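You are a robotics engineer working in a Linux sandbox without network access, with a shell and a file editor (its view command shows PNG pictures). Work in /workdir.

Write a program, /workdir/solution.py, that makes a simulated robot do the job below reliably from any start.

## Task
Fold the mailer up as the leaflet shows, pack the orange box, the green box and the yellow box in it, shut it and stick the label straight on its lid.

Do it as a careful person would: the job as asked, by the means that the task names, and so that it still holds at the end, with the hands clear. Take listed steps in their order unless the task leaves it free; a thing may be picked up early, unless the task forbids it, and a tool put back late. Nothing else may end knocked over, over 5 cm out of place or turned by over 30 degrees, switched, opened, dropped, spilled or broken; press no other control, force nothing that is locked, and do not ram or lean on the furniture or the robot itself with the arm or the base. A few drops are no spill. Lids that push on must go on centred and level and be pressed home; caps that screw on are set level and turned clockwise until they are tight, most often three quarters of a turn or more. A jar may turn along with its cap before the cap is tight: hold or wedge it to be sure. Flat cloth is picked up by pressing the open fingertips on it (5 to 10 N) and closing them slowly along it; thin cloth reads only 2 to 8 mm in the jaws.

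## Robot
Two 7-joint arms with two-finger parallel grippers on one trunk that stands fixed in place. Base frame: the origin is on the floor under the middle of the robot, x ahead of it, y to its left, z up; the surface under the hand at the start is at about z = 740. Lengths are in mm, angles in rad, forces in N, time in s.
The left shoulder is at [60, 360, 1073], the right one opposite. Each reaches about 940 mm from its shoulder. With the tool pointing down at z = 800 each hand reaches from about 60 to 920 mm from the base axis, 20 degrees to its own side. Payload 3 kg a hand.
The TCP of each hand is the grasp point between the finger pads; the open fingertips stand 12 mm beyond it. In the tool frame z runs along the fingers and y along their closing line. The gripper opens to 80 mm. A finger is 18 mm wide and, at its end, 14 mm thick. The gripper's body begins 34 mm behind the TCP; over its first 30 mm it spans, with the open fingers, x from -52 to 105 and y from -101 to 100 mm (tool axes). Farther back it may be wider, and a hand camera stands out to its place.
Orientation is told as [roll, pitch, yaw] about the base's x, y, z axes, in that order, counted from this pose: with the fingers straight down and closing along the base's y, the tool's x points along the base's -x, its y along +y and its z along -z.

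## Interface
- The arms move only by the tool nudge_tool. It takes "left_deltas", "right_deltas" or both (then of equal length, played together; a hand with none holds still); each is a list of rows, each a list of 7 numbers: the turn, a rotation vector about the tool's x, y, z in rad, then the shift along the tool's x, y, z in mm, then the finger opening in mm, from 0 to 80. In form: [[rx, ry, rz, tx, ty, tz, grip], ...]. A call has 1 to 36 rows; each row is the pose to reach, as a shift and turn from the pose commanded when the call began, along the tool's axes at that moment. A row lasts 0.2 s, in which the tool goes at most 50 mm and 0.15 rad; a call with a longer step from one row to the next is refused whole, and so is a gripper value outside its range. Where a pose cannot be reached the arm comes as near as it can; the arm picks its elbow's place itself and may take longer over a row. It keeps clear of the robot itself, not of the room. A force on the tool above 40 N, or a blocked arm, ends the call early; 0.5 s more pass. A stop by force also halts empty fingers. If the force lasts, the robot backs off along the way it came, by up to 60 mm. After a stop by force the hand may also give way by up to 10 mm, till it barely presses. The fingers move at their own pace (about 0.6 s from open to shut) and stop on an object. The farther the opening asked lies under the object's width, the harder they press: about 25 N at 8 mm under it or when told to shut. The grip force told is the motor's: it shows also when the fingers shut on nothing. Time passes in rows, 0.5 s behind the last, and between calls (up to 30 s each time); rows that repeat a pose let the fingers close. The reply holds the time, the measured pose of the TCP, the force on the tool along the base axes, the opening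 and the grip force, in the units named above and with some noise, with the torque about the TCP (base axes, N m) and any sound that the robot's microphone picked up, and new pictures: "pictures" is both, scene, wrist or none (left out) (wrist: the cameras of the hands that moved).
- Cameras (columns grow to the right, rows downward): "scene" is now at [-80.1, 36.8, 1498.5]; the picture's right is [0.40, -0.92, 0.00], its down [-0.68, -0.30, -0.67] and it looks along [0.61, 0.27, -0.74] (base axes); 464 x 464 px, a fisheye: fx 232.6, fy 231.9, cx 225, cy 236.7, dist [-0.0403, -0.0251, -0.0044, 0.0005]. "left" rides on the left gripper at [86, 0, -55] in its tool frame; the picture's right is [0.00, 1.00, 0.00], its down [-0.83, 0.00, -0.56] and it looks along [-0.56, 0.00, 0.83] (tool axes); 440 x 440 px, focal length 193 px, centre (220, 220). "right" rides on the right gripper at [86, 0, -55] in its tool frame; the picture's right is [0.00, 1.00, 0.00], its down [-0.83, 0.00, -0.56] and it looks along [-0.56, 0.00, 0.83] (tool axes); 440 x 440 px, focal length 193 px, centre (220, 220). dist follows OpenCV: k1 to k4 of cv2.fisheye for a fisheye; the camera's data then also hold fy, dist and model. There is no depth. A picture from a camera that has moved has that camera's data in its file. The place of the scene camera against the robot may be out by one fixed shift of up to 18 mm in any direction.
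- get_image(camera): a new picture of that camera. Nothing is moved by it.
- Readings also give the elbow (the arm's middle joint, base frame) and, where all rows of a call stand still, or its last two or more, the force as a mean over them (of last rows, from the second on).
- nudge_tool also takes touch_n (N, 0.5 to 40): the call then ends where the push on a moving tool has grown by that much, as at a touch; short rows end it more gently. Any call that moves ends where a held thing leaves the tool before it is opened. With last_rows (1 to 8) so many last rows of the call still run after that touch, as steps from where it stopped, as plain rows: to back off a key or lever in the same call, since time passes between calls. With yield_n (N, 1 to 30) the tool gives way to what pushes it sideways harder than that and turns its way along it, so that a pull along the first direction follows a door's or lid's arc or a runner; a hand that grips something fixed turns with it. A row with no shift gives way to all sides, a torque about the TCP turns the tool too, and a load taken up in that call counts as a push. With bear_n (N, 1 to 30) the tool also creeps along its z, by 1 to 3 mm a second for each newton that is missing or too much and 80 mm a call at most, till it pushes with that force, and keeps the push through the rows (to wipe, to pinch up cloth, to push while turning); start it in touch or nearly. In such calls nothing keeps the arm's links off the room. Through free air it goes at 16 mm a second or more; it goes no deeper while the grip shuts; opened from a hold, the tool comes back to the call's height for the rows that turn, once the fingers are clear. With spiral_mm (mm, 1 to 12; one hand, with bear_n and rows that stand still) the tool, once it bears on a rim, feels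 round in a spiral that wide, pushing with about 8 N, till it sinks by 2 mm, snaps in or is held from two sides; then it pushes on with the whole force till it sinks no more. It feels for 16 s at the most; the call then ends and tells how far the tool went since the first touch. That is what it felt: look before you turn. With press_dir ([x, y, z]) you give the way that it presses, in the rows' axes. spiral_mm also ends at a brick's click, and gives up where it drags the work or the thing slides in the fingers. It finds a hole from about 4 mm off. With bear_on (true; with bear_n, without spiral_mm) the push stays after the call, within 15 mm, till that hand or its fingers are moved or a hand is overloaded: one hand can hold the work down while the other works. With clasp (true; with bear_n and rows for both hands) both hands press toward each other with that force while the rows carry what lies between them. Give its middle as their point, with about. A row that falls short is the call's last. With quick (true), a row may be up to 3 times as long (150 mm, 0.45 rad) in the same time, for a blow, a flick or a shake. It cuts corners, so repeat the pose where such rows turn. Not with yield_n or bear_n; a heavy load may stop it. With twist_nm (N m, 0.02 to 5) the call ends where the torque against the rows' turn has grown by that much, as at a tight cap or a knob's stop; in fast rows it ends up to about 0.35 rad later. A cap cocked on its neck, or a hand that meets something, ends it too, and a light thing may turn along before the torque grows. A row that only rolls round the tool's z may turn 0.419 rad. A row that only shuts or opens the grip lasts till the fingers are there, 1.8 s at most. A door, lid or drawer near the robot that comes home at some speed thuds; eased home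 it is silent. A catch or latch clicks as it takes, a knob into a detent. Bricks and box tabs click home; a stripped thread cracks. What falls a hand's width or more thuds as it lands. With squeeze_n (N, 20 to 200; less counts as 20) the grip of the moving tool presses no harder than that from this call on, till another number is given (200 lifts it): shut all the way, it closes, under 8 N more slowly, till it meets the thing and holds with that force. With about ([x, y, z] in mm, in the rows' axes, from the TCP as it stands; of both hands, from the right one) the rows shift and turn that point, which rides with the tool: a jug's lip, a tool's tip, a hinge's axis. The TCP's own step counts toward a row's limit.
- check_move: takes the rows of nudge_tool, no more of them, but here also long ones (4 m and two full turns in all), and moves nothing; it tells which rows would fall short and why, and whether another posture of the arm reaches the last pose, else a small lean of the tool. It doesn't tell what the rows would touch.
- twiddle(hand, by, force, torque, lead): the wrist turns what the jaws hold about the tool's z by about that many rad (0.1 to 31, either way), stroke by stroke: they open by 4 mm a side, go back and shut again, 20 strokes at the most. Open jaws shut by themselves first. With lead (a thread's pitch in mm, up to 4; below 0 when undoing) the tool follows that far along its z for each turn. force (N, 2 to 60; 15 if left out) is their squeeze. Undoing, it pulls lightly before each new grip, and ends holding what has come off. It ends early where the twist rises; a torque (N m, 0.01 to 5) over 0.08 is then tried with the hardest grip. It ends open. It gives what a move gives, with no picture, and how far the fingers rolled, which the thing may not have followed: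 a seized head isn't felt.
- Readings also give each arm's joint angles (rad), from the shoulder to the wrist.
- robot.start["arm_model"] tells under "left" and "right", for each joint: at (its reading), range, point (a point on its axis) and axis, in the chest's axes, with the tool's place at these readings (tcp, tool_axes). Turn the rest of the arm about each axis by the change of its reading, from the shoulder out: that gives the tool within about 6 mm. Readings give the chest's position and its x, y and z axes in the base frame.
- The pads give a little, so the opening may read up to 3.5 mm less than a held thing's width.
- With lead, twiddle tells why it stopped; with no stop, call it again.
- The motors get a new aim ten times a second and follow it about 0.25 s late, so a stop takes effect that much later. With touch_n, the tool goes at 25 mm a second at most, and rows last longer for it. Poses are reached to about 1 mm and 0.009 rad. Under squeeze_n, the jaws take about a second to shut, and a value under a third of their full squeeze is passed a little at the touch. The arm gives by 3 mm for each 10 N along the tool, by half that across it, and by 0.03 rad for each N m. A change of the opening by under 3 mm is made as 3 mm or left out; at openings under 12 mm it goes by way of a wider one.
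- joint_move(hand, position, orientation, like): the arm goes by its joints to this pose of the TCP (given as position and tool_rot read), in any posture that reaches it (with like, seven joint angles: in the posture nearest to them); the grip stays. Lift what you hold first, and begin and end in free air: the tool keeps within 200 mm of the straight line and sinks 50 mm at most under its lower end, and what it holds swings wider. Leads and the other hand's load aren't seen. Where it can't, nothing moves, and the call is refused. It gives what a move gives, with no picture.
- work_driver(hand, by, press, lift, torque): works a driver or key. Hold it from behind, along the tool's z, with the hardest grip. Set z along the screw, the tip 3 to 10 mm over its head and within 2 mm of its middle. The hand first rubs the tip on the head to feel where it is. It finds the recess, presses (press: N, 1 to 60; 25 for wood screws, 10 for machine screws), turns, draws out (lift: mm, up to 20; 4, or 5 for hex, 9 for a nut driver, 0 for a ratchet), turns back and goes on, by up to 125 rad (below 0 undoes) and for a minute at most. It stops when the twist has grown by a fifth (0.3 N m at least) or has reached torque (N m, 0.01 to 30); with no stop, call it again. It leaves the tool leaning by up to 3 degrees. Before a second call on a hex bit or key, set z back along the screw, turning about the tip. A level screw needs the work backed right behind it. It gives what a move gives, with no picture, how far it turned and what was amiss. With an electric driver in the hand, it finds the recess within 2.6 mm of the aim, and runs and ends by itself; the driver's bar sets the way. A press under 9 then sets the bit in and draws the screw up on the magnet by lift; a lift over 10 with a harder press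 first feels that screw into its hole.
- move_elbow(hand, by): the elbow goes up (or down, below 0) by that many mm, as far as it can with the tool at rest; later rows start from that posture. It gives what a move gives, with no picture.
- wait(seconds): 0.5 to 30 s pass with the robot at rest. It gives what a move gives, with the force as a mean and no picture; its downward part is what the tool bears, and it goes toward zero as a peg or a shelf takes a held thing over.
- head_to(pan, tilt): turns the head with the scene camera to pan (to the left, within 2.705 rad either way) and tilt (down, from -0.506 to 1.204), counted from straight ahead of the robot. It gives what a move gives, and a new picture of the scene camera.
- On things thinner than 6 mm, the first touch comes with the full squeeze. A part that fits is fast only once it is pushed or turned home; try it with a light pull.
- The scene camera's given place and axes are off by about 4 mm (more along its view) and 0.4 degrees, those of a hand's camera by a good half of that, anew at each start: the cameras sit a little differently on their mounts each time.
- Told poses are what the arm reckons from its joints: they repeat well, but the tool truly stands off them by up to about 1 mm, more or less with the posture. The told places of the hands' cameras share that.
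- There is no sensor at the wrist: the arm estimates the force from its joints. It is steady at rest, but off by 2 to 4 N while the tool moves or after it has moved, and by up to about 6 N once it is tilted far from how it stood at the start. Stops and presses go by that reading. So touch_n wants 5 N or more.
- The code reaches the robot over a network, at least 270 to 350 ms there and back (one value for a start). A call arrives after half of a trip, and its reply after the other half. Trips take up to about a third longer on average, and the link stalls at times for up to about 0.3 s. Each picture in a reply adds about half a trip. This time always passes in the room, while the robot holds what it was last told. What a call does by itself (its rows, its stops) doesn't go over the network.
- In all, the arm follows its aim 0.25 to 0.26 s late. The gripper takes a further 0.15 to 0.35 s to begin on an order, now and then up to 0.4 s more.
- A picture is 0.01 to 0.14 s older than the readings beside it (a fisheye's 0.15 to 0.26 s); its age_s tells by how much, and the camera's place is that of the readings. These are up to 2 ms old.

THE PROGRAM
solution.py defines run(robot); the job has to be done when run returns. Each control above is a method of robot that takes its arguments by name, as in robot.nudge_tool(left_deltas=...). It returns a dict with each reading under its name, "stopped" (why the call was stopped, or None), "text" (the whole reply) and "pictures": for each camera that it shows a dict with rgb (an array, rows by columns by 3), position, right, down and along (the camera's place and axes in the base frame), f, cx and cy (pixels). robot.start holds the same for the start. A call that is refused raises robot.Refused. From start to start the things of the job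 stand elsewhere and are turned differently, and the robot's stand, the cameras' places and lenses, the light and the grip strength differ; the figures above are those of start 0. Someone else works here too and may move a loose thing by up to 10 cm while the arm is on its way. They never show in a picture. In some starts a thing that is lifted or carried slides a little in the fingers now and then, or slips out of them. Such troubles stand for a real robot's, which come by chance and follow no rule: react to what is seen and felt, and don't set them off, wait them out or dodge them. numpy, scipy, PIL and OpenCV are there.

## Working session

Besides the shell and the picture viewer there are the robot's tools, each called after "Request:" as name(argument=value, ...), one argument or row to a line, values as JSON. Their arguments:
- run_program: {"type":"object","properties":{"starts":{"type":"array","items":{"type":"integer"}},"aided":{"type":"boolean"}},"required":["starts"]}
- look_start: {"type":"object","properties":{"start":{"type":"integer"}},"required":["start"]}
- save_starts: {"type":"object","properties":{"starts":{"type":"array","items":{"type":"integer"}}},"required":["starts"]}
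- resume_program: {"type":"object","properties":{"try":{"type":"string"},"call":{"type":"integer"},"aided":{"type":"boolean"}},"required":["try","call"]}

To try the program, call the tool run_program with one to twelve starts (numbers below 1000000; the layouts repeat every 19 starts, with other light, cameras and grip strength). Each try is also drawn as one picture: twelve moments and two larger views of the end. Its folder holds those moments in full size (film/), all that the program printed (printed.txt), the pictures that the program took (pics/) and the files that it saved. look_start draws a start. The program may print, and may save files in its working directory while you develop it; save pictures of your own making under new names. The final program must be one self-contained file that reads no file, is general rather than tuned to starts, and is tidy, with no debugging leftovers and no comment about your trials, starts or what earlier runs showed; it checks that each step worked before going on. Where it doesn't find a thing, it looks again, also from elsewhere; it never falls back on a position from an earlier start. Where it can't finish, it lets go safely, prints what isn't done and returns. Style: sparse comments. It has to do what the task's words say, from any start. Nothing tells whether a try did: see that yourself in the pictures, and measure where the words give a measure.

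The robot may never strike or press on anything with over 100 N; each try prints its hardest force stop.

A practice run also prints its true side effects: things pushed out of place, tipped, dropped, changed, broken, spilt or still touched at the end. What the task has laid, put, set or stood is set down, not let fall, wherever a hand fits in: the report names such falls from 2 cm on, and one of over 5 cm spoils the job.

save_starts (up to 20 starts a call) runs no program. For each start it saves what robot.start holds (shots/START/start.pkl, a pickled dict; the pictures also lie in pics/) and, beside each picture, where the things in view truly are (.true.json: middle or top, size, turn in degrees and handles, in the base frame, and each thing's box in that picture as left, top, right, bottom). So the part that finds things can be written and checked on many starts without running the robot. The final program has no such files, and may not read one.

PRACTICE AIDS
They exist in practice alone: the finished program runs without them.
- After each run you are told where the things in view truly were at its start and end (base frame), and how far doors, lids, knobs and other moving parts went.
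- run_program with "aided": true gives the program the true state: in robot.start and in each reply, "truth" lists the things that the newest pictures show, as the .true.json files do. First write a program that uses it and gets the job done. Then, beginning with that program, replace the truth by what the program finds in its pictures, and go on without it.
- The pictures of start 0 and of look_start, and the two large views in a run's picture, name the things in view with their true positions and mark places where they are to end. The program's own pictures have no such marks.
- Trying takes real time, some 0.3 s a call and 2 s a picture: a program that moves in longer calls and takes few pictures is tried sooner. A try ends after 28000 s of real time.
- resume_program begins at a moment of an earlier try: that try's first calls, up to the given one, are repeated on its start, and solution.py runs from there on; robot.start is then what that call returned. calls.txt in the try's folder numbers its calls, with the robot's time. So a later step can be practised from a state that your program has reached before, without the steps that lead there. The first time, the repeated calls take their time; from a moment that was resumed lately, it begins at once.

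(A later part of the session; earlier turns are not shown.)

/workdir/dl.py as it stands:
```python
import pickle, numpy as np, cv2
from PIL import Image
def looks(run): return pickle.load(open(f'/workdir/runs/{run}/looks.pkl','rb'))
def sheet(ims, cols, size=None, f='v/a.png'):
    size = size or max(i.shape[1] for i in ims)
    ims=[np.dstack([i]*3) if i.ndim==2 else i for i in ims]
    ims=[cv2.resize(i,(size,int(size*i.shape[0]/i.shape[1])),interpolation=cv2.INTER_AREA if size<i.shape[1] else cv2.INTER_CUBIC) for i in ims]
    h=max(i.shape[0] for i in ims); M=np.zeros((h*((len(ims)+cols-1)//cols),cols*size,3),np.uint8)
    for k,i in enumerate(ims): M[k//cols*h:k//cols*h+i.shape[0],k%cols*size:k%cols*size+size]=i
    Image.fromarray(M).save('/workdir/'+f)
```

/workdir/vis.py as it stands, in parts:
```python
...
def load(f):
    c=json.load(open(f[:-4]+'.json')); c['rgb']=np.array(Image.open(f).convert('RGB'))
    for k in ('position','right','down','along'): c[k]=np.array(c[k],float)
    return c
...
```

```bash
cd /workdir; cat tv.py | head -40; python3 - <<'E'
import pickle,cv2,numpy as np
f=open('runs/066_start0/looks.pkl','rb'); R=[]
while True:
    try: R.append(pickle.load(f))
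    except EOFError: break
for i,r in enumerate(R):
    if r['kind']=='box': print(i,r['n'],r['args'][0],{k:round(float(v)) for k,v in r['args'][1].items()})
i=[i for i,r in enumerate(R) if r['kind']=='box'][0]
ims=[cv2.resize(cv2.imdecode(p['rgb'],1)[...,::-1],(440,440)) for n,p,o in R[i-1]['pics']]+[cv2.imdecode(R[i]['pics'][0][1]['rgb'],1)[...,::-1]]
cv2.imwrite('v/a.png',np.vstack([np.hstack(ims[:2]),np.hstack(ims[2:])]))
E
```

```text
import sys,time
from dl import *
np.set_printoptions(precision=2,suppress=True,linewidth=200)
import glob
for f in sorted(glob.glob('src/[a-c]_*.py')): exec(open(f).read())
def truth_pose(D):
    ref = {'left inner wall': (0, 214.2), 'right inner wall': (0, -214.2), 'left back ear': (96.5, 122.9), 'right back ear': (96.5, -122.9), 'left front ear': (-96.5, 122.9), 'right front ear': (-96.5, -122.9),
           'left outer wall': (0, 135), 'right outer wall': (0, -135), 'left wall top': (0, 174.9), 'right wall top': (0, -174.9), 'lid': (194.4, 0), 'back wall': (98, 0), 'front wall': (-98, 0), '': (0, 0), 'left lid wing': (194.5, 114.6), 'right lid wing': (194.5, -114.6)}
    T={t['name']:t for d in D for t in d['truth']}
    K=[k for k in ref if ('mailer '+k).strip() in T]
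    A = np.array([complex(*ref[k]) for k in K]); B = np.array([complex(*T[('mailer '+k).strip()]['centre'][:2]) for k in K])
    z = np.sum((B - B.mean()) * np.conj(A - A.mean())); z /= abs(z); o = B.mean() - z * A.mean()
    return np.array([o.real,o.imag,np.degrees(np.angle(z))]),T
def mkviews(D):
    cams={}; V=[]
    for d in D:
        V.append([])
        for n,p in d['pics'].items():
            if n not in cams: cams[n]=Camera(n,p)
            V[-1].append(View(cams[n],p,None if n=='scene' else d['pose'][n][2]))
    return cams,V
def xyz(s): return np.array([s['x'],s['y'],s['yaw']])
def draw(v,bodies,key='warm',S=2):
    im=cv2.resize(v.picture['rgb'],None,fx=S,fy=S,interpolation=cv2.INTER_CUBIC); im=(im*(0.6+0.4*cv2.resize(v.clear,None,fx=S,fy=S))[...,None]).astype(np.uint8)
    m,n,f=edges(v,key,bodies,2)
    if len(m):
        p=v.project(m@np.vstack(bodies))
        for a,b in zip(p,f): cv2.circle(im,tuple(np.int32(a*S)),1,(0,255,0) if np.linalg.norm(a-b)<0.8 else (255,0,0),-1)
    return im
16 204 orange {'x': 436, 'y': 120, 'z': 740, 'yaw': 0}
17 204 green {'x': 666, 'y': -245, 'z': 740, 'yaw': 0}
18 205 orange {'x': 436, 'y': 120, 'z': 740, 'yaw': 0}
21 216 orange {'x': 446, 'y': 20, 'z': 740, 'yaw': 0}
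22 216 green {'x': 666, 'y': -255, 'z': 740, 'yaw': 0}
23 216 yellow {'x': 736, 'y': -260, 'z': 740, 'yaw': 0}
24 217 orange {'x': 446, 'y': 20, 'z': 740, 'yaw': 0}
```

View /workdir/v/a.png

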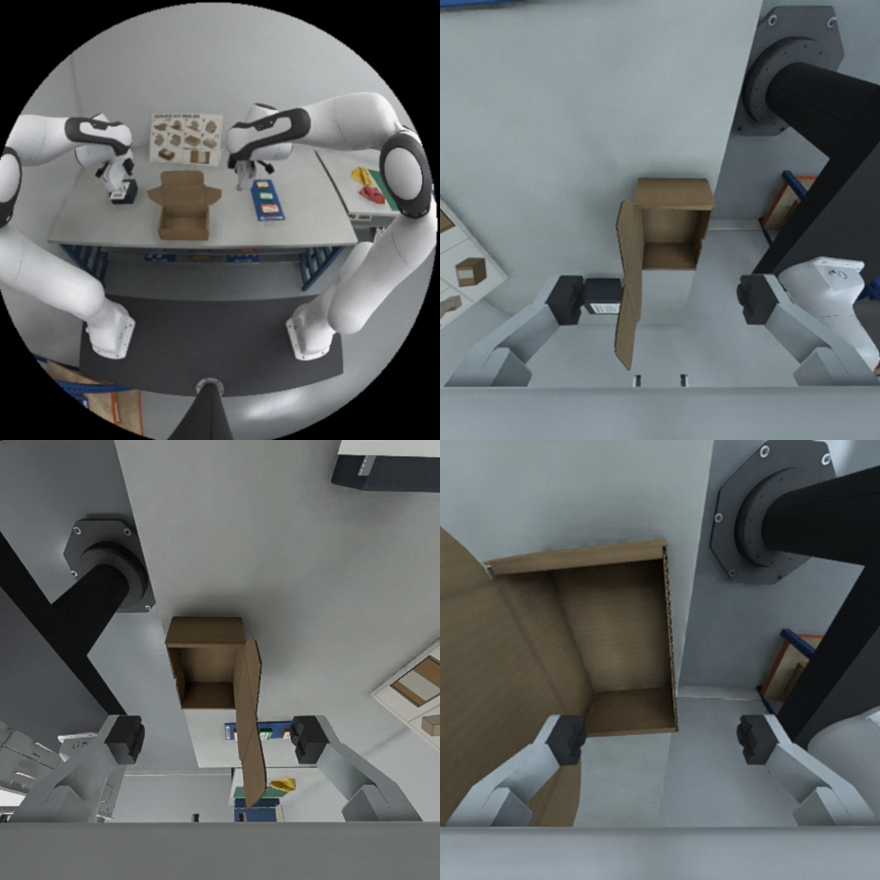

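```bash
cd /workdir; ls; wc -l src/*; cat src/e_job.py
```

```text
build.py
dev.py
dl.py
exp.py
exp_a.py
exp_b.py
feas.py
feas2.py
kin.py
last.sh
lay.py
lg.sh
lib0.py
looks.pkl
lv.sh
mk.sh
mklay.py
mock.py
mock2.py
mont.py
ovl.py
pics
runs
sdf.py
shots
sm.sh
solution.py
src
st.py
start0
summ.py
summ2.py
sweep.py
t.sh
t1.py
t2.py
t_a.py
t_b.py
t_c.py
t_d.py
t_e.py
t_f.py
t_g.py
t_h.py
tv.py
v
vis.py
  115 src/a_geom.py
  198 src/b_pics.py
  133 src/c_find.py
  122 src/d_arms.py
  701 src/e_job.py
 1269 total


# ---- The job ----

def flipped(room):
    return [(x0, x1, -y1, -y0, lowest) for x0, x1, y0, y1, lowest in room]


# What a step needs free round the mailer: rectangles (x0, x1, y0, y1) and how low it reaches in them.
FLAPS = [(-63, 63, -249, 249, 0), (-135, 135, -152, 152, 0)]
BLANK = FLAPS + [(135, 250, -151, 151, 0), (250, 322, -85, 85, 0)]
HOLDING = [(-12, 12, 245, 312, 14), (-100, 105, 175, 245, 30)]
CLASPING = [(187, 228, 150, 185, 0), (105, 310, 125, 238, 30)]
LIFTING = [(95, 300, -212, -100, 14), (172, 222, -295, -100, 3), (50, 310, -345, -90, 30), (170, 235, -390, -345, 30)]
SWEEPING = [(-160, 140, 125, 210, 6), (-140, 72, 210, 292, 6), (-220, 155, 160, 315, 30), (-140, 80, 315, 342, 30)]
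ROLLING = [(-22, 22, 245, 280, 0), (-100, 105, 225, 298, 30), (-15, 15, 298, 380, 30)]
PINNING = [(-65, 65, 0, 102, 0), (-145, 65, 100, 225, 30), (-75, -10, 225, 298, 30)]
ROOM = {'front': BLANK,
        'wing': BLANK + CLASPING + flipped(CLASPING),
        'back': BLANK + HOLDING + LIFTING,
        'right ears': FLAPS + HOLDING + flipped(SWEEPING),
        'left ears': FLAPS + flipped(HOLDING) + SWEEPING,
        'left wall': FLAPS[:1] + flipped(HOLDING) + ROLLING,
        'right wall': [(-63, 63, -249, 225, 0)] + flipped(ROLLING),
        'pack': [(-100, 160, -170, 105, 0)],
        'lid': PINNING + flipped(PINNING)}
SKIM = 1.0
PEELING = patch(-195, -35, -112, 20, -70)
# Each box: its place in the mailer, the hand's sideways tilt there, and the grip's distance from its middle and slant.
SLOTS = {'orange': ((-17, -41, 39.5), 16, 25, 10), 'green': ((-14, 43, 37), -16, 18, 10), 'yellow': ((-12, 1, 43.5), 0, 16, 22)}


def clearance(room, pose, obstacles, offsets=np.zeros((1, 3))):
    """The least gap between rectangles round a pose and the obstacles as high as they, for each shift of the pose."""
    points = local(obstacles - offsets[:, None], dict(pose, z=TABLE))
    least = np.full(len(offsets), 1000.0)
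    for x0, x1, y0, y1, lowest in room:
        dx = np.maximum(x0 - points[..., 0], points[..., 0] - x1)
        dy = np.maximum(y0 - points[..., 1], points[..., 1] - y1)
        gaps = np.where((dx > 0) & (dy > 0), np.hypot(dx, dy), np.maximum(dx, dy))
        least = np.minimum(least, np.where(points[..., 2] > lowest - 3, gaps, 1000).min(1))
    return least


def distance(a, b):
    """How far two poses lie apart, a degree counting as 2 mm; half turns do not count."""
    return np.hypot(a['x'] - b['x'], a['y'] - b['y']) + 2 * abs((a['yaw'] - b['yaw'] + 90) % 180 - 90)


def at_rim(side, x, crease, length, angle, bite):
    """The fingertip at the rim of a flap that has risen by an angle about a crease at that y."""
    axes = hand(90 * side, 90 * side, np.interp(angle, [8, 50], [0, 20]))
    radius = length - bite
    y, z = crease + radius * cos(angle) + 1.5 * sin(angle), 1.5 + radius * sin(angle) - 1.5 * cos(angle)
    return at(axes, (x, side * y, z), 0, (-9, 0, 12))


def knee(lid):
    """The crease of the tuck flap for an angle of the lid."""
    return np.array([62.2 - 119.5 * sin(lid), 0, 74.5 + 119.5 * cos(lid)])


def nip(point, grip=0, tilt=45, lift=0):
    """One corner of the pads at a point, the hand reaching along x; lift shifts it toward the upper jaw."""
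    across = np.array([cos(tilt), 0, sin(tilt)])
    return at(turn(across, 40) @ hand(90, 180, tilt), point + lift * across, grip, (-9, 0, 12))


class Job:
    def __init__(self, robot):
        self.robot, self.arms = robot, Arms(robot)
        self.cameras = {name: Camera(name, picture) for name, picture in robot.start['pictures'].items()}
        self.mailer = dict(dict.fromkeys(list(PANELS)[1:], 0.0), x=500.0, y=0.0, z=TABLE, yaw=0.0)
        self.table = self.board = self.label = None
        self.views = []
        self.boxes = {}

    # -- Moving --

    def both(self, paths, frame=None, **options):
        paths = {side: [placed(waypoint, frame or self.mailer) for waypoint in path] for side, path in paths.items()}
        return self.arms.move(paths, **options)

    def go(self, side, *path, **options):
        return self.both({side: path}, **options)

    def fly(self, paths, **options):
        """A move that ends in free air."""
        reply = self.both(paths, **options)
        self.arms.settle(paths)
        return reply

    def here(self, side, frame=None):
        point, axes, grip = self.arms.aim[side]
        frame = frame or self.mailer
        return local(point, frame), turn(UP, -frame['yaw']) @ axes, grip

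    def lifted(self, side, height, frame=None):
        waypoint = self.here(side, frame)
        return shifted(waypoint, max(0, height - waypoint[0][2]) * UP)

    def aside(self, side):
        return [tcp(hand(90 * side, 90 * side, 12), (20, 370 * side, 280), 80)]

    def press(self, side, axes, point, grip, depth, start):
        """Comes down on a point from a waypoint above it and pushes with about 2.5 N for each mm of depth."""
        self.fly({side: [start, against(axes, point + 25 * UP, grip), against(axes, point + 4 * UP, grip)]})
        self.go(side, against(axes, point - depth * UP, grip), step=1.6)

    def hold_flap(self, side):
        axes = hand(90 * side, 90 * side, 20)
        self.press(side, axes, np.array([0, 190 * side, 3]), 80, 10, tcp(axes, (0, 230 * side, 150), 80))

    def hold_wall(self, side, axes, x):
        self.press(side, axes, np.array([x, 95.5 * side, 76.5]), 0, 10.5, against(axes, (x, 170 * side, 150)))

    def let_go(self, side):
        """Takes a holding hand up and outward."""
        waypoint = self.here(side)
        self.fly({side: [shifted(waypoint, (0, 3 * side, 70)), shifted(waypoint, (0, 80 * side, 130))]})

    def skim(self, waypoints):
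        """Lowers fingertips till they all but touch the table."""
        self.fly({side: [shifted(waypoint, 12 * UP), shifted(waypoint, 4 * UP)] for side, waypoint in waypoints.items()})
        self.both({side: [waypoint] for side, waypoint in waypoints.items()}, step=1)
        if any(self.arms.pose(side)[0][2] - self.arms.aim[side][0][2] > 1.7 for side in waypoints):
            raise Trouble('a finger came down on something')

    def withdraw(self):
        """Lets go of whatever the hands touch and draws them out along their fingers."""
        for side in HANDS:
            self.arms.settle()
            point, axes, grip = self.here(side)
            if self.arms.width(side) > grip + 1.5:
                grip = min(80, self.arms.width(side) + 14)
            out = point - 90 * axes[:, 2] + 8 * UP
            if point[2] < 255:
                try:
                    self.go(side, *[(point, axes, grip)] * 3, (out, axes, grip), step=10)
                except Trouble:
                    continue

    # -- Looking --

    def seen(self, reply):
        return [View(self.cameras[name], picture, reply.get(name + '_width')) for name, picture in reply['pictures'].items()]

    def peek(self, paths, pictures='wrist', **options):
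        return self.seen(self.fly({side: [*path, path[-1]] for side, path in paths.items()}, pictures=pictures, **options))

    def overview(self, camera=90, tilt=12, x=20, y=204, z=264):
        frame = dict(self.mailer, yaw=0.0)
        paths = {side: [self.lifted(side, 200, frame), tcp(hand(camera * side, 90 * side, tilt), (x, y * side, z), 80)]
                 for side in HANDS}
        self.views = self.peek(paths, 'both', frame=frame)
        for side in HANDS:
            self.arms.raise_elbow(side)
        return self.views

    def look(self, expected=()):
        """Finds the mailer again, and the angles of the creases that were to move."""
        guess, moved = {**self.mailer, **dict(expected)}, list(expected)
        for viewpoint in ({}, dict(x=-50, y=250, z=330), dict(x=70, y=250, z=330)):
            views = self.overview(**viewpoint)
            found = find_mailer(views, guess, moved) or find_mailer(views, guess, moved, (250, 350))
            if found:
                self.mailer = found
                return
            moved = list(PANELS)[1:]
        raise Trouble('the mailer cannot be made out')

    def survey(self):
        """Finds everything; the flat blank, seen from three sides, also shows how the cameras sit."""
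        self.robot.head_to(pan=0.0, tilt=0.9)
        self.look()
        views = self.views + self.overview(180, 0, 30, 180, 230) + self.overview(-125, 0, 60, 200, 240)
        self.mailer = fit(views, 'warm', mailer_bodies, self.mailer, dict(x=20, y=20, yaw=5), (6, 4, 3, 2, 2, 1.5), True)
        for viewpoint in (dict(x=-40, y=330, z=330), dict(x=120, y=330, z=330), None):
            self.table = self.table or find_table(views, self.mailer)
            if self.table:
                self.board = self.board or find_board(views, self.table)
                self.label = self.label or find_feeder(views, self.table)
            if self.board and self.label:
                self.boxes = {name: None for name in BOXES}
                return
            if viewpoint:
                views = views + self.overview(180, 0, **viewpoint)
        raise Trouble('the table edge, the board or the label cannot be found')

    # -- Room to work --

    def obstacles(self):
        things = [place(ring(65, 140, 8), self.board), place(ring(60, 59, 0) + (26, 0, 0), self.label),
                  place(ring(57, 38), self.label)]
        if self.boxes:
            things.append(place(ring(42, 108, 24), self.board))
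        return np.vstack(things)

    def gaps(self, room, pose, offsets=np.zeros((1, 3))):
        """How much room a step has at a pose; being too near the robot or the table's edge counts as a lack of it."""
        obstacles = np.vstack([self.obstacles(), place(PEELING, self.label)]) if room == 'lid' else self.obstacles()
        centres = offsets + (pose['x'], pose['y'], 0)
        gaps = np.minimum(clearance(ROOM[room], pose, obstacles, offsets), local(centres, self.table)[:, 0] - 60)
        return gaps if room == 'front' else np.minimum(gaps, (centres[:, 0] - 385) / 4)

    def best_place(self, rooms, depths):
        """A pose square to the table that is free for the first of the rooms, and for as many more as can be."""
        offsets = block(depths, np.arange(-200, 251, 5), [0]) @ turn(UP, self.table['yaw']).T
        gaps = np.array([self.gaps(room, self.table, offsets) for room in rooms])
        centres = offsets + (self.table['x'], self.table['y'], 0)
        worth = 20 * np.minimum(gaps[0], 14) + 10 * np.cumprod(gaps >= 10, 0).sum(0) + 0.2 * np.minimum(gaps[0], 30)
        worth -= 0.02 * abs(centres[:, 1]) + 0.02 * abs(centres[:, 0] - 490)
        x, y, _ = centres[worth.argmax()]
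        return dict(self.table, x=x, y=y), gaps[0, worth.argmax()]

    def slide(self, start, goal):
        count = int(max(np.hypot(goal['x'] - start['x'], goal['y'] - start['y']) / 8, abs(goal['yaw'] - start['yaw']) / 2)) + 1
        return [{key: start[key] + (goal[key] - start[key]) * (i + 1) / count for key in goal} for i in range(count)]

    def make_room(self, rooms):
        """Drags the mailer by its front wall if the next step would come too near the other things."""
        goal, gap = self.best_place(rooms, np.arange(75, 256, 10))
        if self.gaps(rooms[0], self.mailer)[0] > min(8, gap - 3) and abs(self.mailer['yaw'] - goal['yaw']) < 8:
            return

        def jaws(z, grip, front=90):
            return tcp(hand(90), (-61.5 - 58 * cos(front), 35, z), grip)

        front = min(self.mailer['front'], 90)
        self.fly({1: [jaws(250, 36, front), jaws(100, 36, front)], -1: self.aside(-1)})
        self.go(1, jaws(60, 36, front), jaws(60, 36, (front + 90) / 2), *[jaws(60, 0)] * 4, step=10)
        self.arms.move({1: [placed(jaws(60, 0), pose) for pose in self.slide(self.mailer, goal)]})
        self.mailer.update(goal)
        self.fly({1: [jaws(60, 30)] * 3 + [jaws(110, 30), jaws(250, 30)]}, step=25)
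        self.look()

    # -- Folding --

    def square_up(self, rooms):
        """Cages the flat blank between two fingers and lays it square, its front wall over the table's edge."""
        goal = self.best_place(rooms, [100])[0]

        def post(side, gap, z):
            axes = hand(90 * side, -90, 20 if side > 0 else 0)
            return at(axes, (-side * (76.3 + gap), side * (152 + gap), z), 0, (-9, 0, 12))

        for height in (110, 50, 50, 50, 50):
            before = self.mailer
            views = self.peek({side: [post(side, 10, height)] for side in HANDS}, 'both')
            self.mailer = find_mailer([view for view in views if view.camera.name != 'scene'], before)
            if not self.mailer:
                self.mailer = before
                raise Trouble('the blank has moved')
            if height < 100 and distance(before, self.mailer) < 3:
                break
        self.skim({side: post(side, 10, SKIM) for side in HANDS})
        posts = {side: post(side, 0.5, SKIM) for side in HANDS}
        self.both({side: [posts[side]] for side in HANDS}, step=2.5)
        poses = self.slide(self.mailer, goal)
        self.arms.move({side: [placed(posts[side], pose) for pose in poses + [goal] * 2] for side in HANDS})
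        self.mailer.update(goal)
        self.fly({side: [post(side, 4, 1), post(side, 6, 10), post(side, 6, 100)] for side in HANDS})

    def raise_front(self):
        """Hooks the front wall from below at the table's edge and bends it well past upright."""
        # So near the body only the farther arm has room to bend.
        side = 1 if self.mailer['y'] < 30 else -1
        hook, y = hand(180, 180, 20), np.clip(-side * self.mailer['y'] - 90, -55, 60)

        def holder(z, x=33, out=0):
            return against(hand(180, 0, 40), (x, side * (y - 105 - out), z), 80)

        def finger(x, z):
            return at(hook, (x, side * y, z), 0, (-9, 0, 12))

        def under(angle):
            radius = np.interp(angle, [25, 50, 70, 90], [70.5, 71, 71, 60])
            rim = finger(-61.5 - radius * cos(angle) - 1.5 * sin(angle), 1.5 + radius * sin(angle) - 1.5 * cos(angle))
            return shifted(rim, hook[:, 2] * np.interp(angle, [70, 90], [13, 0]))

        self.both({side: [tcp(hand(), (-60, side * y, 170)), finger(-145, 50)], -side: [holder(170, 33, 60), holder(80)]})
        self.fly({side: [finger(-145, -13)], -side: [holder(7)]})
        self.both({side: [finger(-131, -13)], -side: [holder(-3), holder(-6.5, 30)]}, step=1.6)
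        self.go(side, *map(under, [*range(0, 140, 5), *range(140, 157, 2)]))
        self.arms.wait(8)
        self.fly({side: [*map(under, range(150, 69, -10)), finger(-105, 80), tcp(hand(), (-110, side * y, 150))]})
< truncated lines 342-480 >
...elf.go(side, behind(40, 82, 45, 35, 70), behind(50, 82, 45, 42, 70), behind(60, 84, 45, 44, 70), step=6)
        self.go(side, behind(72, 86, 45, 38, 70), behind(72, 86, 45, 38, 42), behind(80, 88, 45, 30, 42),
                behind(88, 90, 45, 22, 42), step=6)
        self.go(side, straddle(50, 10, 42), straddle(35, 0, 42), step=4)
        self.go(side, *[straddle(35, 0, grip) for grip in (36, 30, 24)], step=3)

    def latch_wall(self, side, x):
        """Squeezes the double wall and rocks the palm on its top until the tabs click into the floor."""
        def palm(z, tilt=0, grip=0):
            return at(hand(180, -90 * side, tilt), (x, side * 95, z - 20), grip, (0, 0, -14))

        self.go(side, *[palm(82)] * 4, step=2)
        for _ in range(4):
            if self.arms.width(side) < 12:
                break
            self.go(side, *[palm(82, 6)] * 3, *[palm(82, -4)] * 3, palm(82), swing=0.045)
        reply = self.go(side, palm(70), step=1.6)
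        for _ in range(30):
            if 'click' in reply['text']:
                break
            z = max(self.arms.pose(side)[0][2] - TABLE + 23.7, 65)
            reply = self.go(side, *[palm(z, 8)] * 3, *[palm(z, -3)] * 2, swing=0.045)
        else:
            raise Trouble('the tabs did not click')
        self.go(side, palm(76), step=2, swing=0.045)
        self.arms.settle([side])
        self.fly({side: [(*self.here(side)[:2], 36)] * 3 + [palm(140, 0, 36)]}, step=20)

    # -- Packing --

    def choose_grip(self, name):
        """The box's frame turned so that the hand comes from the end with most room, and the opening to use."""
        box, (_, _, back, _), width = self.boxes[name], SLOTS[name], BOXES[name][1]
        others = [place(ring(*np.divide(BOXES[other], 2), 16, 4), pose) for other, pose in self.boxes.items() if pose and other != name]
        obstacles = np.vstack([*others, surface(mailer_bodies(self.mailer)), place(ring(80, 60), self.label)])
        choices = []
        for yaw in ((box['yaw'] + 40) % 180 - 40 + flip for flip in (0, -180, 180)):
            for spare in (16, 8):
                half = (width + spare) / 2
                room = [(-back - 14, -back + 10, -half - 17, half + 17, 5), (-back - 60, -back + 35, -104, 104, 45),
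                        (-back - 135, -back, -18, 18, 30)]
                gap = clearance(room, dict(box, yaw=yaw), obstacles)[0]
                if -110 < yaw < 155:
                    choices.append((min(gap, 4) + spare / 10 - abs(yaw - 50) / 200, dict(box, yaw=yaw), 2 * half))
        return max(choices, key=lambda choice: choice[0])[1:]

    def pick(self, name):
        _, _, back, slant = SLOTS[name]
        self.go(1, *self.aside(1))
        for shift in (0, 150, -150):
            rough = {other: spot_box(self.views, other, self.table) for other in self.boxes}
            if rough[name]:
                break
            self.views = self.peek({-1: [tcp(hand(), (40, shift, 280), 80)]}, 'both', frame=dict(self.board, yaw=0.0))
        else:
            raise Trouble(f'the {name} box cannot be found')
        above = dict(rough[name], yaw=(self.board['yaw'] + 40) % 180 - 40)
        view, = self.peek({-1: [tcp(hand(), (10, 0, 170), 80)]}, frame=above)
        self.boxes = {other: guess and (find_box(view, other, guess, self.board) or guess) for other, guess in rough.items()}

        def jaws(up, grip):
            return at(hand(180, 180, slant), (-back, 0, 7 + up), grip)

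        for height in (80, 40, 40, 40, 40, 40):
            frame, opening = self.choose_grip(name)
            view, = self.peek({-1: [jaws(height, opening)]}, frame=frame, step=30)
            self.boxes[name] = find_box(view, name, frame, self.board)
            if not self.boxes[name]:
                raise Trouble(f'the {name} box is not where it was')
            if height < 80 and distance(frame, self.boxes[name]) < 6:
                break
        frame, opening = self.choose_grip(name)
        self.go(-1, jaws(20, opening), jaws(0, opening), *[jaws(0, 0)] * 4, frame=frame, step=5)
        if abs(self.arms.width(-1) - BOXES[name][1] + 2) > 5:
            raise Trouble(f'the {name} box is not in the jaws')
        self.go(-1, jaws(120, 0), frame=frame, step=25, carrying=True)

    def pack(self, name):
        (x, y, z), tilt, _, _ = SLOTS[name]
        axes, opening = hand(180, 90, tilt), BOXES[name][1] + 7

        def way(grip):
            return [tcp(hand(), (-25, -170, 135), grip), tcp(axes, (x, 0.7 * y, 130), grip), tcp(axes, (x, 0.8 * y, z + 25), grip)]

        self.pick(name)
        self.go(-1, *way(0), step=30, carrying=True)
        self.go(-1, tcp(axes, (x, y, z)), step=4, carrying=True)
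        self.fly({-1: [tcp(axes, (x, y, z), opening)] * 4 + way(opening)[::-1]}, step=30)

    # -- Shutting --

    def pin(self, side):
        self.hold_wall(side, hand(-90 * side, 90 * side, 75), -43)

    def fold_tuck(self):
        """Pinches the tuck flap from the side and rolls it forward."""
        def jaws(angle, y=-72, grip=0):
            point = knee(0) + 52 * np.array([-sin(angle), 0, cos(angle)]) + (0, y, 0)
            return tcp(turn((0, 1, 0), -angle) @ hand(90, -90, 90), point, grip)

        self.pin(1)
        self.fly({-1: [jaws(0, -230, 70), jaws(0, -130, 70)]})
        self.go(-1, jaws(0, -72, 70), *[jaws(0)] * 4, step=20)
        self.go(-1, *map(jaws, [*range(5, 101, 5), 100, 100, 100, *range(95, 59, -5)]))
        self.fly({-1: [jaws(58, -72, 30)] * 3 + [jaws(58, -220, 30)]}, step=25)
        self.let_go(1)

    def fold_wing(self, side):
        """Brings a wing round with one finger and squeezes it against the lid."""
        def jaws(x, y, grip=60):
            return at(hand(-90 * side, 90 * side, 80), (x + grip / 2, side * y, 145), grip)

        def round_to(angle):
            radius = np.interp(angle, [0, 90, 150], [48, 46, 42])
            x = 66 - radius * sin(angle) + 1.5 * cos(angle) + np.interp(angle, [80, 100], [14, 0])
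            return jaws(x, 87.5 + radius * cos(angle) + 1.5 * sin(angle), 60 if angle < 115 else 68 - x)

        self.pin(-side)
        self.fly({side: [jaws(106, 220), jaws(106, 135)]}, step=30)
        self.go(side, *map(round_to, range(0, 111, 10)))
        self.go(side, *map(round_to, range(115, 156, 5)), step=4)
        self.arms.wait(4)
        self.fly({side: [*map(round_to, range(145, 114, -10)), jaws(24, 85), jaws(24, 130), jaws(24, 220)]}, step=15)
        self.let_go(-side)

    def shut_lid(self):
        """Straddles the crease of the tuck flap, carries the lid down with the flap bent in, and presses it home."""
        def jaws(x, z, grip):
            return at(hand(90), (x + grip / 2, 0, z), grip)

        def hug(lid, tuck, radius):
            angle = lid + tuck
            x, _, z = knee(lid) + [1.5 * cos(angle) - radius * sin(angle), 0, 1.5 * sin(angle) + radius * cos(angle)]
            rear = 62.2 + (1.5 - (z - 74.5) * sin(lid)) / cos(lid)
            return jaws(x, z, min(80, rear - x))

        def on_lid(lid, radius):
            return jaws(-17.8 - radius * sin(lid) + 1.5 * cos(lid), 74.5 + radius * cos(lid) + 1.5 * sin(lid), 80)

        self.go(1, tcp(hand(90), (20, 230, 300), 60))
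        self.pin(-1)
        self.fly({1: [jaws(25, 290, 60), jaws(25, 255, 60)]})
        self.go(1, jaws(25, 232, 60), jaws(27, 215, 60), jaws(27, 195, 60), jaws(22, 180, 60), hug(0, 112, 48), step=5)
        self.go(1, *[hug(lid, 112, np.interp(lid, [20, 40, 61], [48, 44, 36])) for lid in range(3, 58, 3)])
        self.go(1, *[hug(lid, np.interp(lid, [62, 70], [112, 106]), np.interp(lid, [58, 70], [37, 27])) for lid in range(58, 71, 2)])
        self.go(1, on_lid(68, 50), on_lid(66, 72), on_lid(67, 95), on_lid(80, 97), step=4)
        self.go(1, on_lid(88, 100), on_lid(92, 100), on_lid(92, 100), step=2)
        self.fly({1: [on_lid(70, 100), jaws(-100, 200, 80)]}, step=15)
        self.let_go(-1)

    # -- The label --

    def peel_label(self):
        self.go(-1, *self.aside(-1))
        for x, z in ((45, 110), (45, 70), (30, 90), (60, 90), (45, 70)):
            views = self.peek({1: [tcp(hand(), (x, 0, z), 80)]}, frame=self.label)
            before, found = self.label, find_label(views, self.label)
            self.label = found or find_feeder(views + self.overview(), self.table) or before
            if found and z < 100 and distance(before, found) < 3:
                break
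        else:
            raise Trouble('the label cannot be made out')
        end, inward = np.array([-41.0, 0, 0]), np.array([sin(45), 0, -cos(45)])
        self.fly({1: [nip(end - 60 * inward + 80 * UP, 40), nip(end - 40 * inward, 40)]}, frame=self.label)
        self.go(1, nip(end, 40), *[nip(end + up * UP, grip) for grip, up in ((30, 0), (20, 0), (10, 1), (0, 3), (0, 4), (0, 4), (0, 4))],
                frame=self.label, step=8)
        self.go(1, nip(end + (39, 0, 104)), frame=self.label, step=5, carrying=True)

    def stick_label(self):
        """Sets the hanging label's far edge on the lid, lays it down, and pins it while the jaws let go."""
        def corner(x, z, grip=0, tilt=45):
            return nip(np.array([x, 0, z]), grip, tilt, grip / 2)

        def arc(angle):
            return corner(58.7 - 98 * cos(angle), 75 + 98 * sin(angle), 0, np.interp(angle, [10, 53], [52, 45]))

        presser = hand(-40, -40, 40)
        self.fly({1: [corner(0, 180)]}, step=12, carrying=True)
        self.go(1, corner(0, 170), corner(0, 154), step=3, carrying=True)
        self.go(1, *map(arc, range(51, 14, -3)))
        self.go(1, corner(-36.5, 92, 0, 52), step=2)
        self.go(-1, tcp(hand(-60, -60, 40), (60, -230, 200)))
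        self.press(-1, presser, np.array([35, -10, 76.5]), 0, 2.5, against(presser, (100, -100, 150)))
        self.go(1, *[corner(-36.5, 92, grip, 52) for grip in (4, 8, 12, 12, 12)])
        self.go(1, corner(-45, 92, 12, 52), corner(-75, 86, 12, 52), step=2)
        self.fly({1: [corner(-110, 110, 12, 52), corner(-110, 200, 12, 52), *self.aside(1)]}, step=25)
        self.fly({-1: [against(presser, (35, -10, 95)), at(hand(), (35, 0, 95))]}, step=20)
        for x, y in block((42, 14, -14, -42), (-20, 20), [0])[:, :2]:
            self.go(-1, *[at(hand(), (x, y, z)) for z in (84, 79, 76, 73.5, 73.5, 84)])

    def check_label(self):
        self.look()
        middle = dict(self.mailer, z=TABLE + 76.5)
        label = find_label([view for view in self.views if view.camera.name != 'scene'], middle)
        if not label or distance(label, middle) > 20:
            raise Trouble('the label is not seen straight on the lid')

    # -- The order of work --

    def attempt(self, step, rooms, angles=(), done=lambda: True):
        """Does a step and looks at what came of it, up to three times.

        angles gives, for each crease that moves, the angle it should come to rest at and by how much it may miss.
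        """
        angles = dict(angles)
        for _ in range(3):
            trouble = None
            try:
                if rooms:
                    self.make_room(rooms)
                step()
            except Trouble as error:
                trouble = error
                self.withdraw()
            self.look({crease: float(angle) for crease, (angle, _) in angles.items()})
            if not trouble and done() and all(abs(self.mailer[crease] - angle) <= slack for crease, (angle, slack) in angles.items()):
                return
        raise trouble or Trouble('it does not look as it should')

    def squared(self):
        depth = local((self.mailer['x'], self.mailer['y'], 0), self.table)[0]
        return 88 < depth < 110 and abs(self.mailer['yaw'] - self.table['yaw']) < 3

    def steps(self):
        rooms = list(ROOM)

        def step(action, room, angles=(), done=lambda: True):
            return lambda: self.attempt(action, rooms[rooms.index(room):] if room else [], angles, done)

        def ears(wall, angle):
            return {(wall + ' ear', side): (angle, 90) for side in HANDS}

        def inward(side):
            return {('front ear', side): (85, 25), ('back ear', side): (85, 25), 'front': (80, 20), 'back': (64, 25)}

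        def double(side):
            return {('outer', side): (90, 6), ('top', side): (80, 40), ('inner', side): (100, 40),
                    ('front ear', side): (90, 25), ('back ear', side): (90, 25), 'front': (89, 8), 'back': (89, 8)}

        def pack(name):
            self.attempt(lambda: self.pack(name), rooms[rooms.index('pack'):], (), lambda: packed(self.views, name, self.mailer))
            del self.boxes[name]

        return [
            ('find the things', self.survey),
            ('lay the blank square', step(lambda: self.square_up(rooms), None, (), self.squared)),
            ('raise the front wall', step(self.raise_front, None, {'front': (86, 8), **ears('front', -26)})),
            ('raise a wing', step(self.raise_wing, 'wing', {('wing', -1): (30, 13), ('wing', 1): (0, 15)})),
            ('raise the back wall', step(self.raise_back, 'back', {'back': (82, 7), 'lid': (0, 20), ('wing', -1): (33, 30),
                                                                  **ears('back', -4)})),
            ('fold in the right ears', step(lambda: self.fold_ears(-1), 'right ears', inward(-1))),
            ('fold in the left ears', step(lambda: self.fold_ears(1), 'left ears', inward(1))),
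            ('stand the walls upright', step(self.stand_walls, 'left ears', {'front': (90, 6), 'back': (88, 5), ('wing', 1): (0, 20)})),
            ('fold and lock the left wall', step(lambda: self.fold_wall(1), 'left wall', double(1))),
            ('flatten the right wing', step(self.flatten_wing, 'right wall', {('wing', -1): (-4, 14)})),
            ('fold and lock the right wall', step(lambda: self.fold_wall(-1), 'right wall', double(-1))),
            *[(f'pack the {name} box', lambda name=name: pack(name)) for name in BOXES],
            ('fold the tuck flap', step(self.fold_tuck, 'lid', {'tuck': (51, 14), 'lid': (0, 15)})),
            ('fold the right wing', step(lambda: self.fold_wing(-1), 'lid', {('wing', -1): (90, 7), 'lid': (0, 15)})),
            ('fold the left wing', step(lambda: self.fold_wing(1), 'lid', {('wing', 1): (90, 7), 'lid': (0, 15)})),
            ('shut the lid', step(self.shut_lid, 'lid', {'lid': (90, 4), 'back': (90, 5), 'tuck': (89, 20)})),
            ('peel the label', self.peel_label),
            ('stick the label on', self.stick_label),
            ('check the label', self.check_label)]


def run(robot):
    job = Job(robot)
    steps = job.steps()
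    for i, (_, step) in enumerate(steps):
        try:
            step()
        except Trouble as trouble:
            job.withdraw()
            print(f'Stopped: {trouble}. Not done: ' + ', '.join(name for name, _ in steps[i:]) + '.')
            return
    print('The mailer is folded, packed, shut and labelled.')
```

```bash
cd /workdir; sed -n 275,425p src/e_job.py
```

```text
        def under(angle):
            radius = np.interp(angle, [25, 50, 70, 90], [70.5, 71, 71, 60])
            rim = finger(-61.5 - radius * cos(angle) - 1.5 * sin(angle), 1.5 + radius * sin(angle) - 1.5 * cos(angle))
            return shifted(rim, hook[:, 2] * np.interp(angle, [70, 90], [13, 0]))

        self.both({side: [tcp(hand(), (-60, side * y, 170)), finger(-145, 50)], -side: [holder(170, 33, 60), holder(80)]})
        self.fly({side: [finger(-145, -13)], -side: [holder(7)]})
        self.both({side: [finger(-131, -13)], -side: [holder(-3), holder(-6.5, 30)]}, step=1.6)
        self.go(side, *map(under, [*range(0, 140, 5), *range(140, 157, 2)]))
        self.arms.wait(8)
        self.fly({side: [*map(under, range(150, 69, -10)), finger(-105, 80), tcp(hand(), (-110, side * y, 150))]})
        self.fly({-side: [holder(120)]})

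    def raise_wing(self):
        """Clasps the lid by its wings and lifts the right one by friction, which gives a finger room beneath it."""
        def rim(side, angle, bite, by=0):
            if side > 0:
                return shifted(against(hand(-115), (205, 150 - bite, 0), 0, heading(90)), by)
            return shifted(at_rim(side, 205, 87.5, 62.5, angle, bite), by)

        self.both({side: [rim(side, 0, -30, 150 * UP)] for side in HANDS})
        self.skim({side: rim(side, 0, -8, SKIM * UP) for side in HANDS})
        self.both({side: [rim(side, 0, bite, SKIM * UP) for bite in (0, 4, 4)] for side in HANDS}, step=2)
        self.go(-1, *[rim(-1, angle, np.interp(angle, [30, 70], [4, 2])) for angle in range(3, 61, 3)])
        self.fly({-1: [rim(-1, angle, -4, -3 * UP) for angle in range(54, 15, -8)] + [rim(-1, 20, -15), rim(-1, 20, -15, 100 * UP)],
                  1: [rim(1, 0, bite, SKIM * UP) for bite in (2, 0, -2, -2, -2, -10)] + [rim(1, 0, -10, 130 * UP)]})

    def lift_back(self):
        """Lifts lid and back wall by the raised wing until they no longer lie flat."""
        def under(angle, y=-103, up=0):
            point = (75.5 + 121 * cos(angle) - 12 * sin(angle), y, 2.3 + 121 * sin(angle) + 12 * cos(angle) + up)
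            return at(hand(90, -90, 50), point, 0, (9, 0, 12))

        def holder(z):
            return tcp(hand(), (-28, 20, z), 80)

        self.both({1: [holder(200)], -1: [under(0, -190, 150), under(0, -165, 80)]})
        self.fly({1: [holder(19)], -1: [under(0, -152, 2)]})
        self.both({1: [holder(6)], -1: [under(0, -134)]}, step=1.8)
        self.go(-1, under(0, -130, 10), under(0, -120, 30), under(4), step=5)
        self.go(-1, *map(under, range(8, 113, 4)))
        self.fly({-1: [under(angle, np.interp(angle, [32, 72], [-122, -103])) for angle in range(104, 31, -8)]})
        # The finger stays under the wing while the hold is changed, or the blank would tip onto its lid.
        self.fly({1: [holder(30), holder(150)]})
        self.hold_flap(1)
        self.fly({-1: [under(24, -122), under(24, -190)]})

    def raise_back(self):
        """Pushes the back wall well past upright with a finger behind the lid."""
        def behind(angle, out=0):
            stations = [18, 30, 45, 60, 105, 125, 150]
            lean = np.interp(angle, stations, [-80, -78, -75, -72, -70, -62, -58])
            tilt = np.interp(angle, stations, [60, 65, 70, 72, 72, 62, 55])
            radius = np.interp(angle, stations, [118, 108, 100, 95, 95, 88, 85])
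            axes, normal = hand(lean + 180, lean, tilt), np.array([sin(angle), 0, -cos(angle)])
            point = np.array([61.5 + radius * cos(angle), -76 - out, 1.5 + radius * sin(angle)]) + 1.5 * normal
            return against(axes, point, 0, normal, 3)

        if self.mailer['back'] < 20:
            self.lift_back()
        else:
            self.go(-1, shifted(behind(18, 130), 130 * UP))
            self.hold_flap(1)
        self.fly({-1: [behind(18, 110)]})
        self.go(-1, *map(behind, [18, *range(20, 125, 4), *range(127, 149, 3)]))
        self.arms.wait(20)
        self.fly({-1: [*map(behind, range(140, 55, -8)), behind(56, 140)]})
        self.let_go(1)

    def push_wing(self, side, axes, y, start, end, dwell=0):
        """Pushes a wing of the standing lid along x."""
        away = (start, side * 230, 140)
        self.fly({side: [at(axes, (start, side * 230, 190)), at(axes, away), at(axes, (start, side * y, 137))]})
        self.go(side, *[at(axes, (end, side * y, 137))] * (1 + dwell), step=14)
        self.fly({side: [at(axes, (start, side * (y + 5), 137)), at(axes, away)]})

    def fold_ears(self, side):
        """Sweeps both ears inward one by one, then bends them together past square."""
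        def jaws(x, y, grip, z=20, skew=0):
            return at(hand((-90 - skew) * side, (90 - skew) * side, 50), (x, side * y, z), grip, (9, 0, 12))

        self.hold_flap(-side)
        if self.mailer['back'] > 76:
            # With the back wall leaning out a little, its ear swings clear of the side flap.
            self.push_wing(-1, hand(90, -90, 70), 118, 0, 78)
        self.fly({side: [jaws(20, 230, 80, 150), jaws(20, 220, 80, 90)]})
        self.go(side, jaws(56, 175, 80), jaws(56, 134, 80), step=20)
        # The skew keeps the palm off the end of the front ear.
        self.go(side, jaws(20, 134, 80), jaws(0, 132, 80), jaws(2, 122, 56, 20, 6), *[jaws(3, 105, 44, 20, 12)] * 2, step=8)
        self.go(side, jaws(3, 135, 44, 20, 12), jaws(0, 185, 44), jaws(-125, 185, 0), jaws(-125, 134, 0), step=20)
        self.go(side, jaws(-70, 136, 0), jaws(-50, 130, 0), jaws(-36, 116, 0), jaws(-32, 99, 0), step=8)
        self.go(side, jaws(-32, 160, 0), jaws(2, 160, 48), jaws(2, 150, 48), step=20)
        self.go(side, jaws(2, 120, 48), jaws(3, 108, 44), step=8)
        self.go(side, jaws(3, 95, 48), jaws(3, 86, 57), jaws(3, 81, 65), jaws(3, 76, 76), step=3)
        for x in (-1, 7):
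            self.go(side, jaws(x, 76, 76), step=2)
            self.arms.wait(5)
        self.fly({side: [jaws(0, 130, 50, 30), jaws(0, 200, 50, 80)]}, step=15)
        self.let_go(-side)

    def stand_walls(self):
        """Nudges the front and back wall upright."""
        axes = hand(-90, 90, 60)
        self.hold_flap(-1)
        self.fly({1: [at(axes, (-110, 200, 150)), at(axes, (-110, 170, 70))]})
        self.go(1, *[at(axes, (x, y, 55)) for x, y in ((-110, 80), (-78, 80), (-75, 80), (-95, 80))], at(axes, (-95, 200, 90)), step=15)
        self.push_wing(1, axes, 135, 95 + 135 * cos(self.mailer['back']) / sin(self.mailer['back']), 66)
        self.let_go(-1)

    def flatten_wing(self):
        """Bends the right wing back out of the right wall's way."""
        self.hold_wall(1, hand(180, 90, 40), -10)
        self.push_wing(-1, hand(90, -90, 70), 120, 10, 88, 5)
        self.let_go(1)

    def fold_wall(self, side):
        if side > 0:
            self.hold_flap(-1)
        else:
            self.hold_wall(1, hand(180, 90, 40), -10)
        x = -5 if side > 0 else -25
        self.roll_wall(side, x)
        self.latch_wall(side, x)
        self.let_go(-side)

    def roll_wall(self, side, x):
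        """Lifts the flap's end by friction and rolls it up over the ears until the jaws straddle it."""
        def rim(angle, bite, by=0):
            return shifted(at_rim(side, 0, 176, 72, angle, bite), by)

        def behind(outer, fold, radius, tilt, grip, camera=180, share=1.0):
            inner = outer + fold
            y = 98.5 + 73 * cos(outer) + 6.8 * cos(outer + fold / 2) + radius * cos(inner) + 1.5 * sin(inner)
            z = 1.5 + 73 * sin(outer) + 6.8 * sin(outer + fold / 2) + radius * sin(inner) - 1.5 * cos(inner)
            axes = hand(180 - side * (180 - camera), 90 * side, tilt)
            corners = fingertips(grip) @ axes.T
            foremost = np.average(corners, 0, np.exp(-side * corners[:, 1] / 1.5))
            return np.array([x * share, side * y, z]) - foremost * (0, 1, 1), axes, grip

        def straddle(z, tilt, grip):
            return at(hand(180, 90 * side, tilt), (x, side * 101, z), grip, (0, side * grip / 2, 12))

        self.go(side, rim(0, -8, 130 * UP))
        self.skim({side: rim(0, -8, SKIM * UP)})
        self.go(side, *[rim(0, bite, SKIM * UP) for bite in (2, 6, 6)], step=1.3)
        self.go(side, *[rim(angle, np.interp(angle, [20, 60], [6, 3])) for angle in range(3, 61, 3)])
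        # Pushing low down, the finger's upward drag raises the outer wall rather than bending the inner one on.
        self.go(side, behind(0, 70, 50, 24, 0, 90, 0), behind(0, 82, 28, 22, 0, 90, 0), behind(12, 82, 32, 20, 0, 100, 0.3),
                behind(22, 82, 38, 22, 0, 140, 0.7), behind(32, 82, 45, 28, 0), step=6)
        self.go(side, behind(40, 82, 45, 35, 70), behind(50, 82, 45, 42, 70), behind(60, 84, 45, 44, 70), step=6)
```

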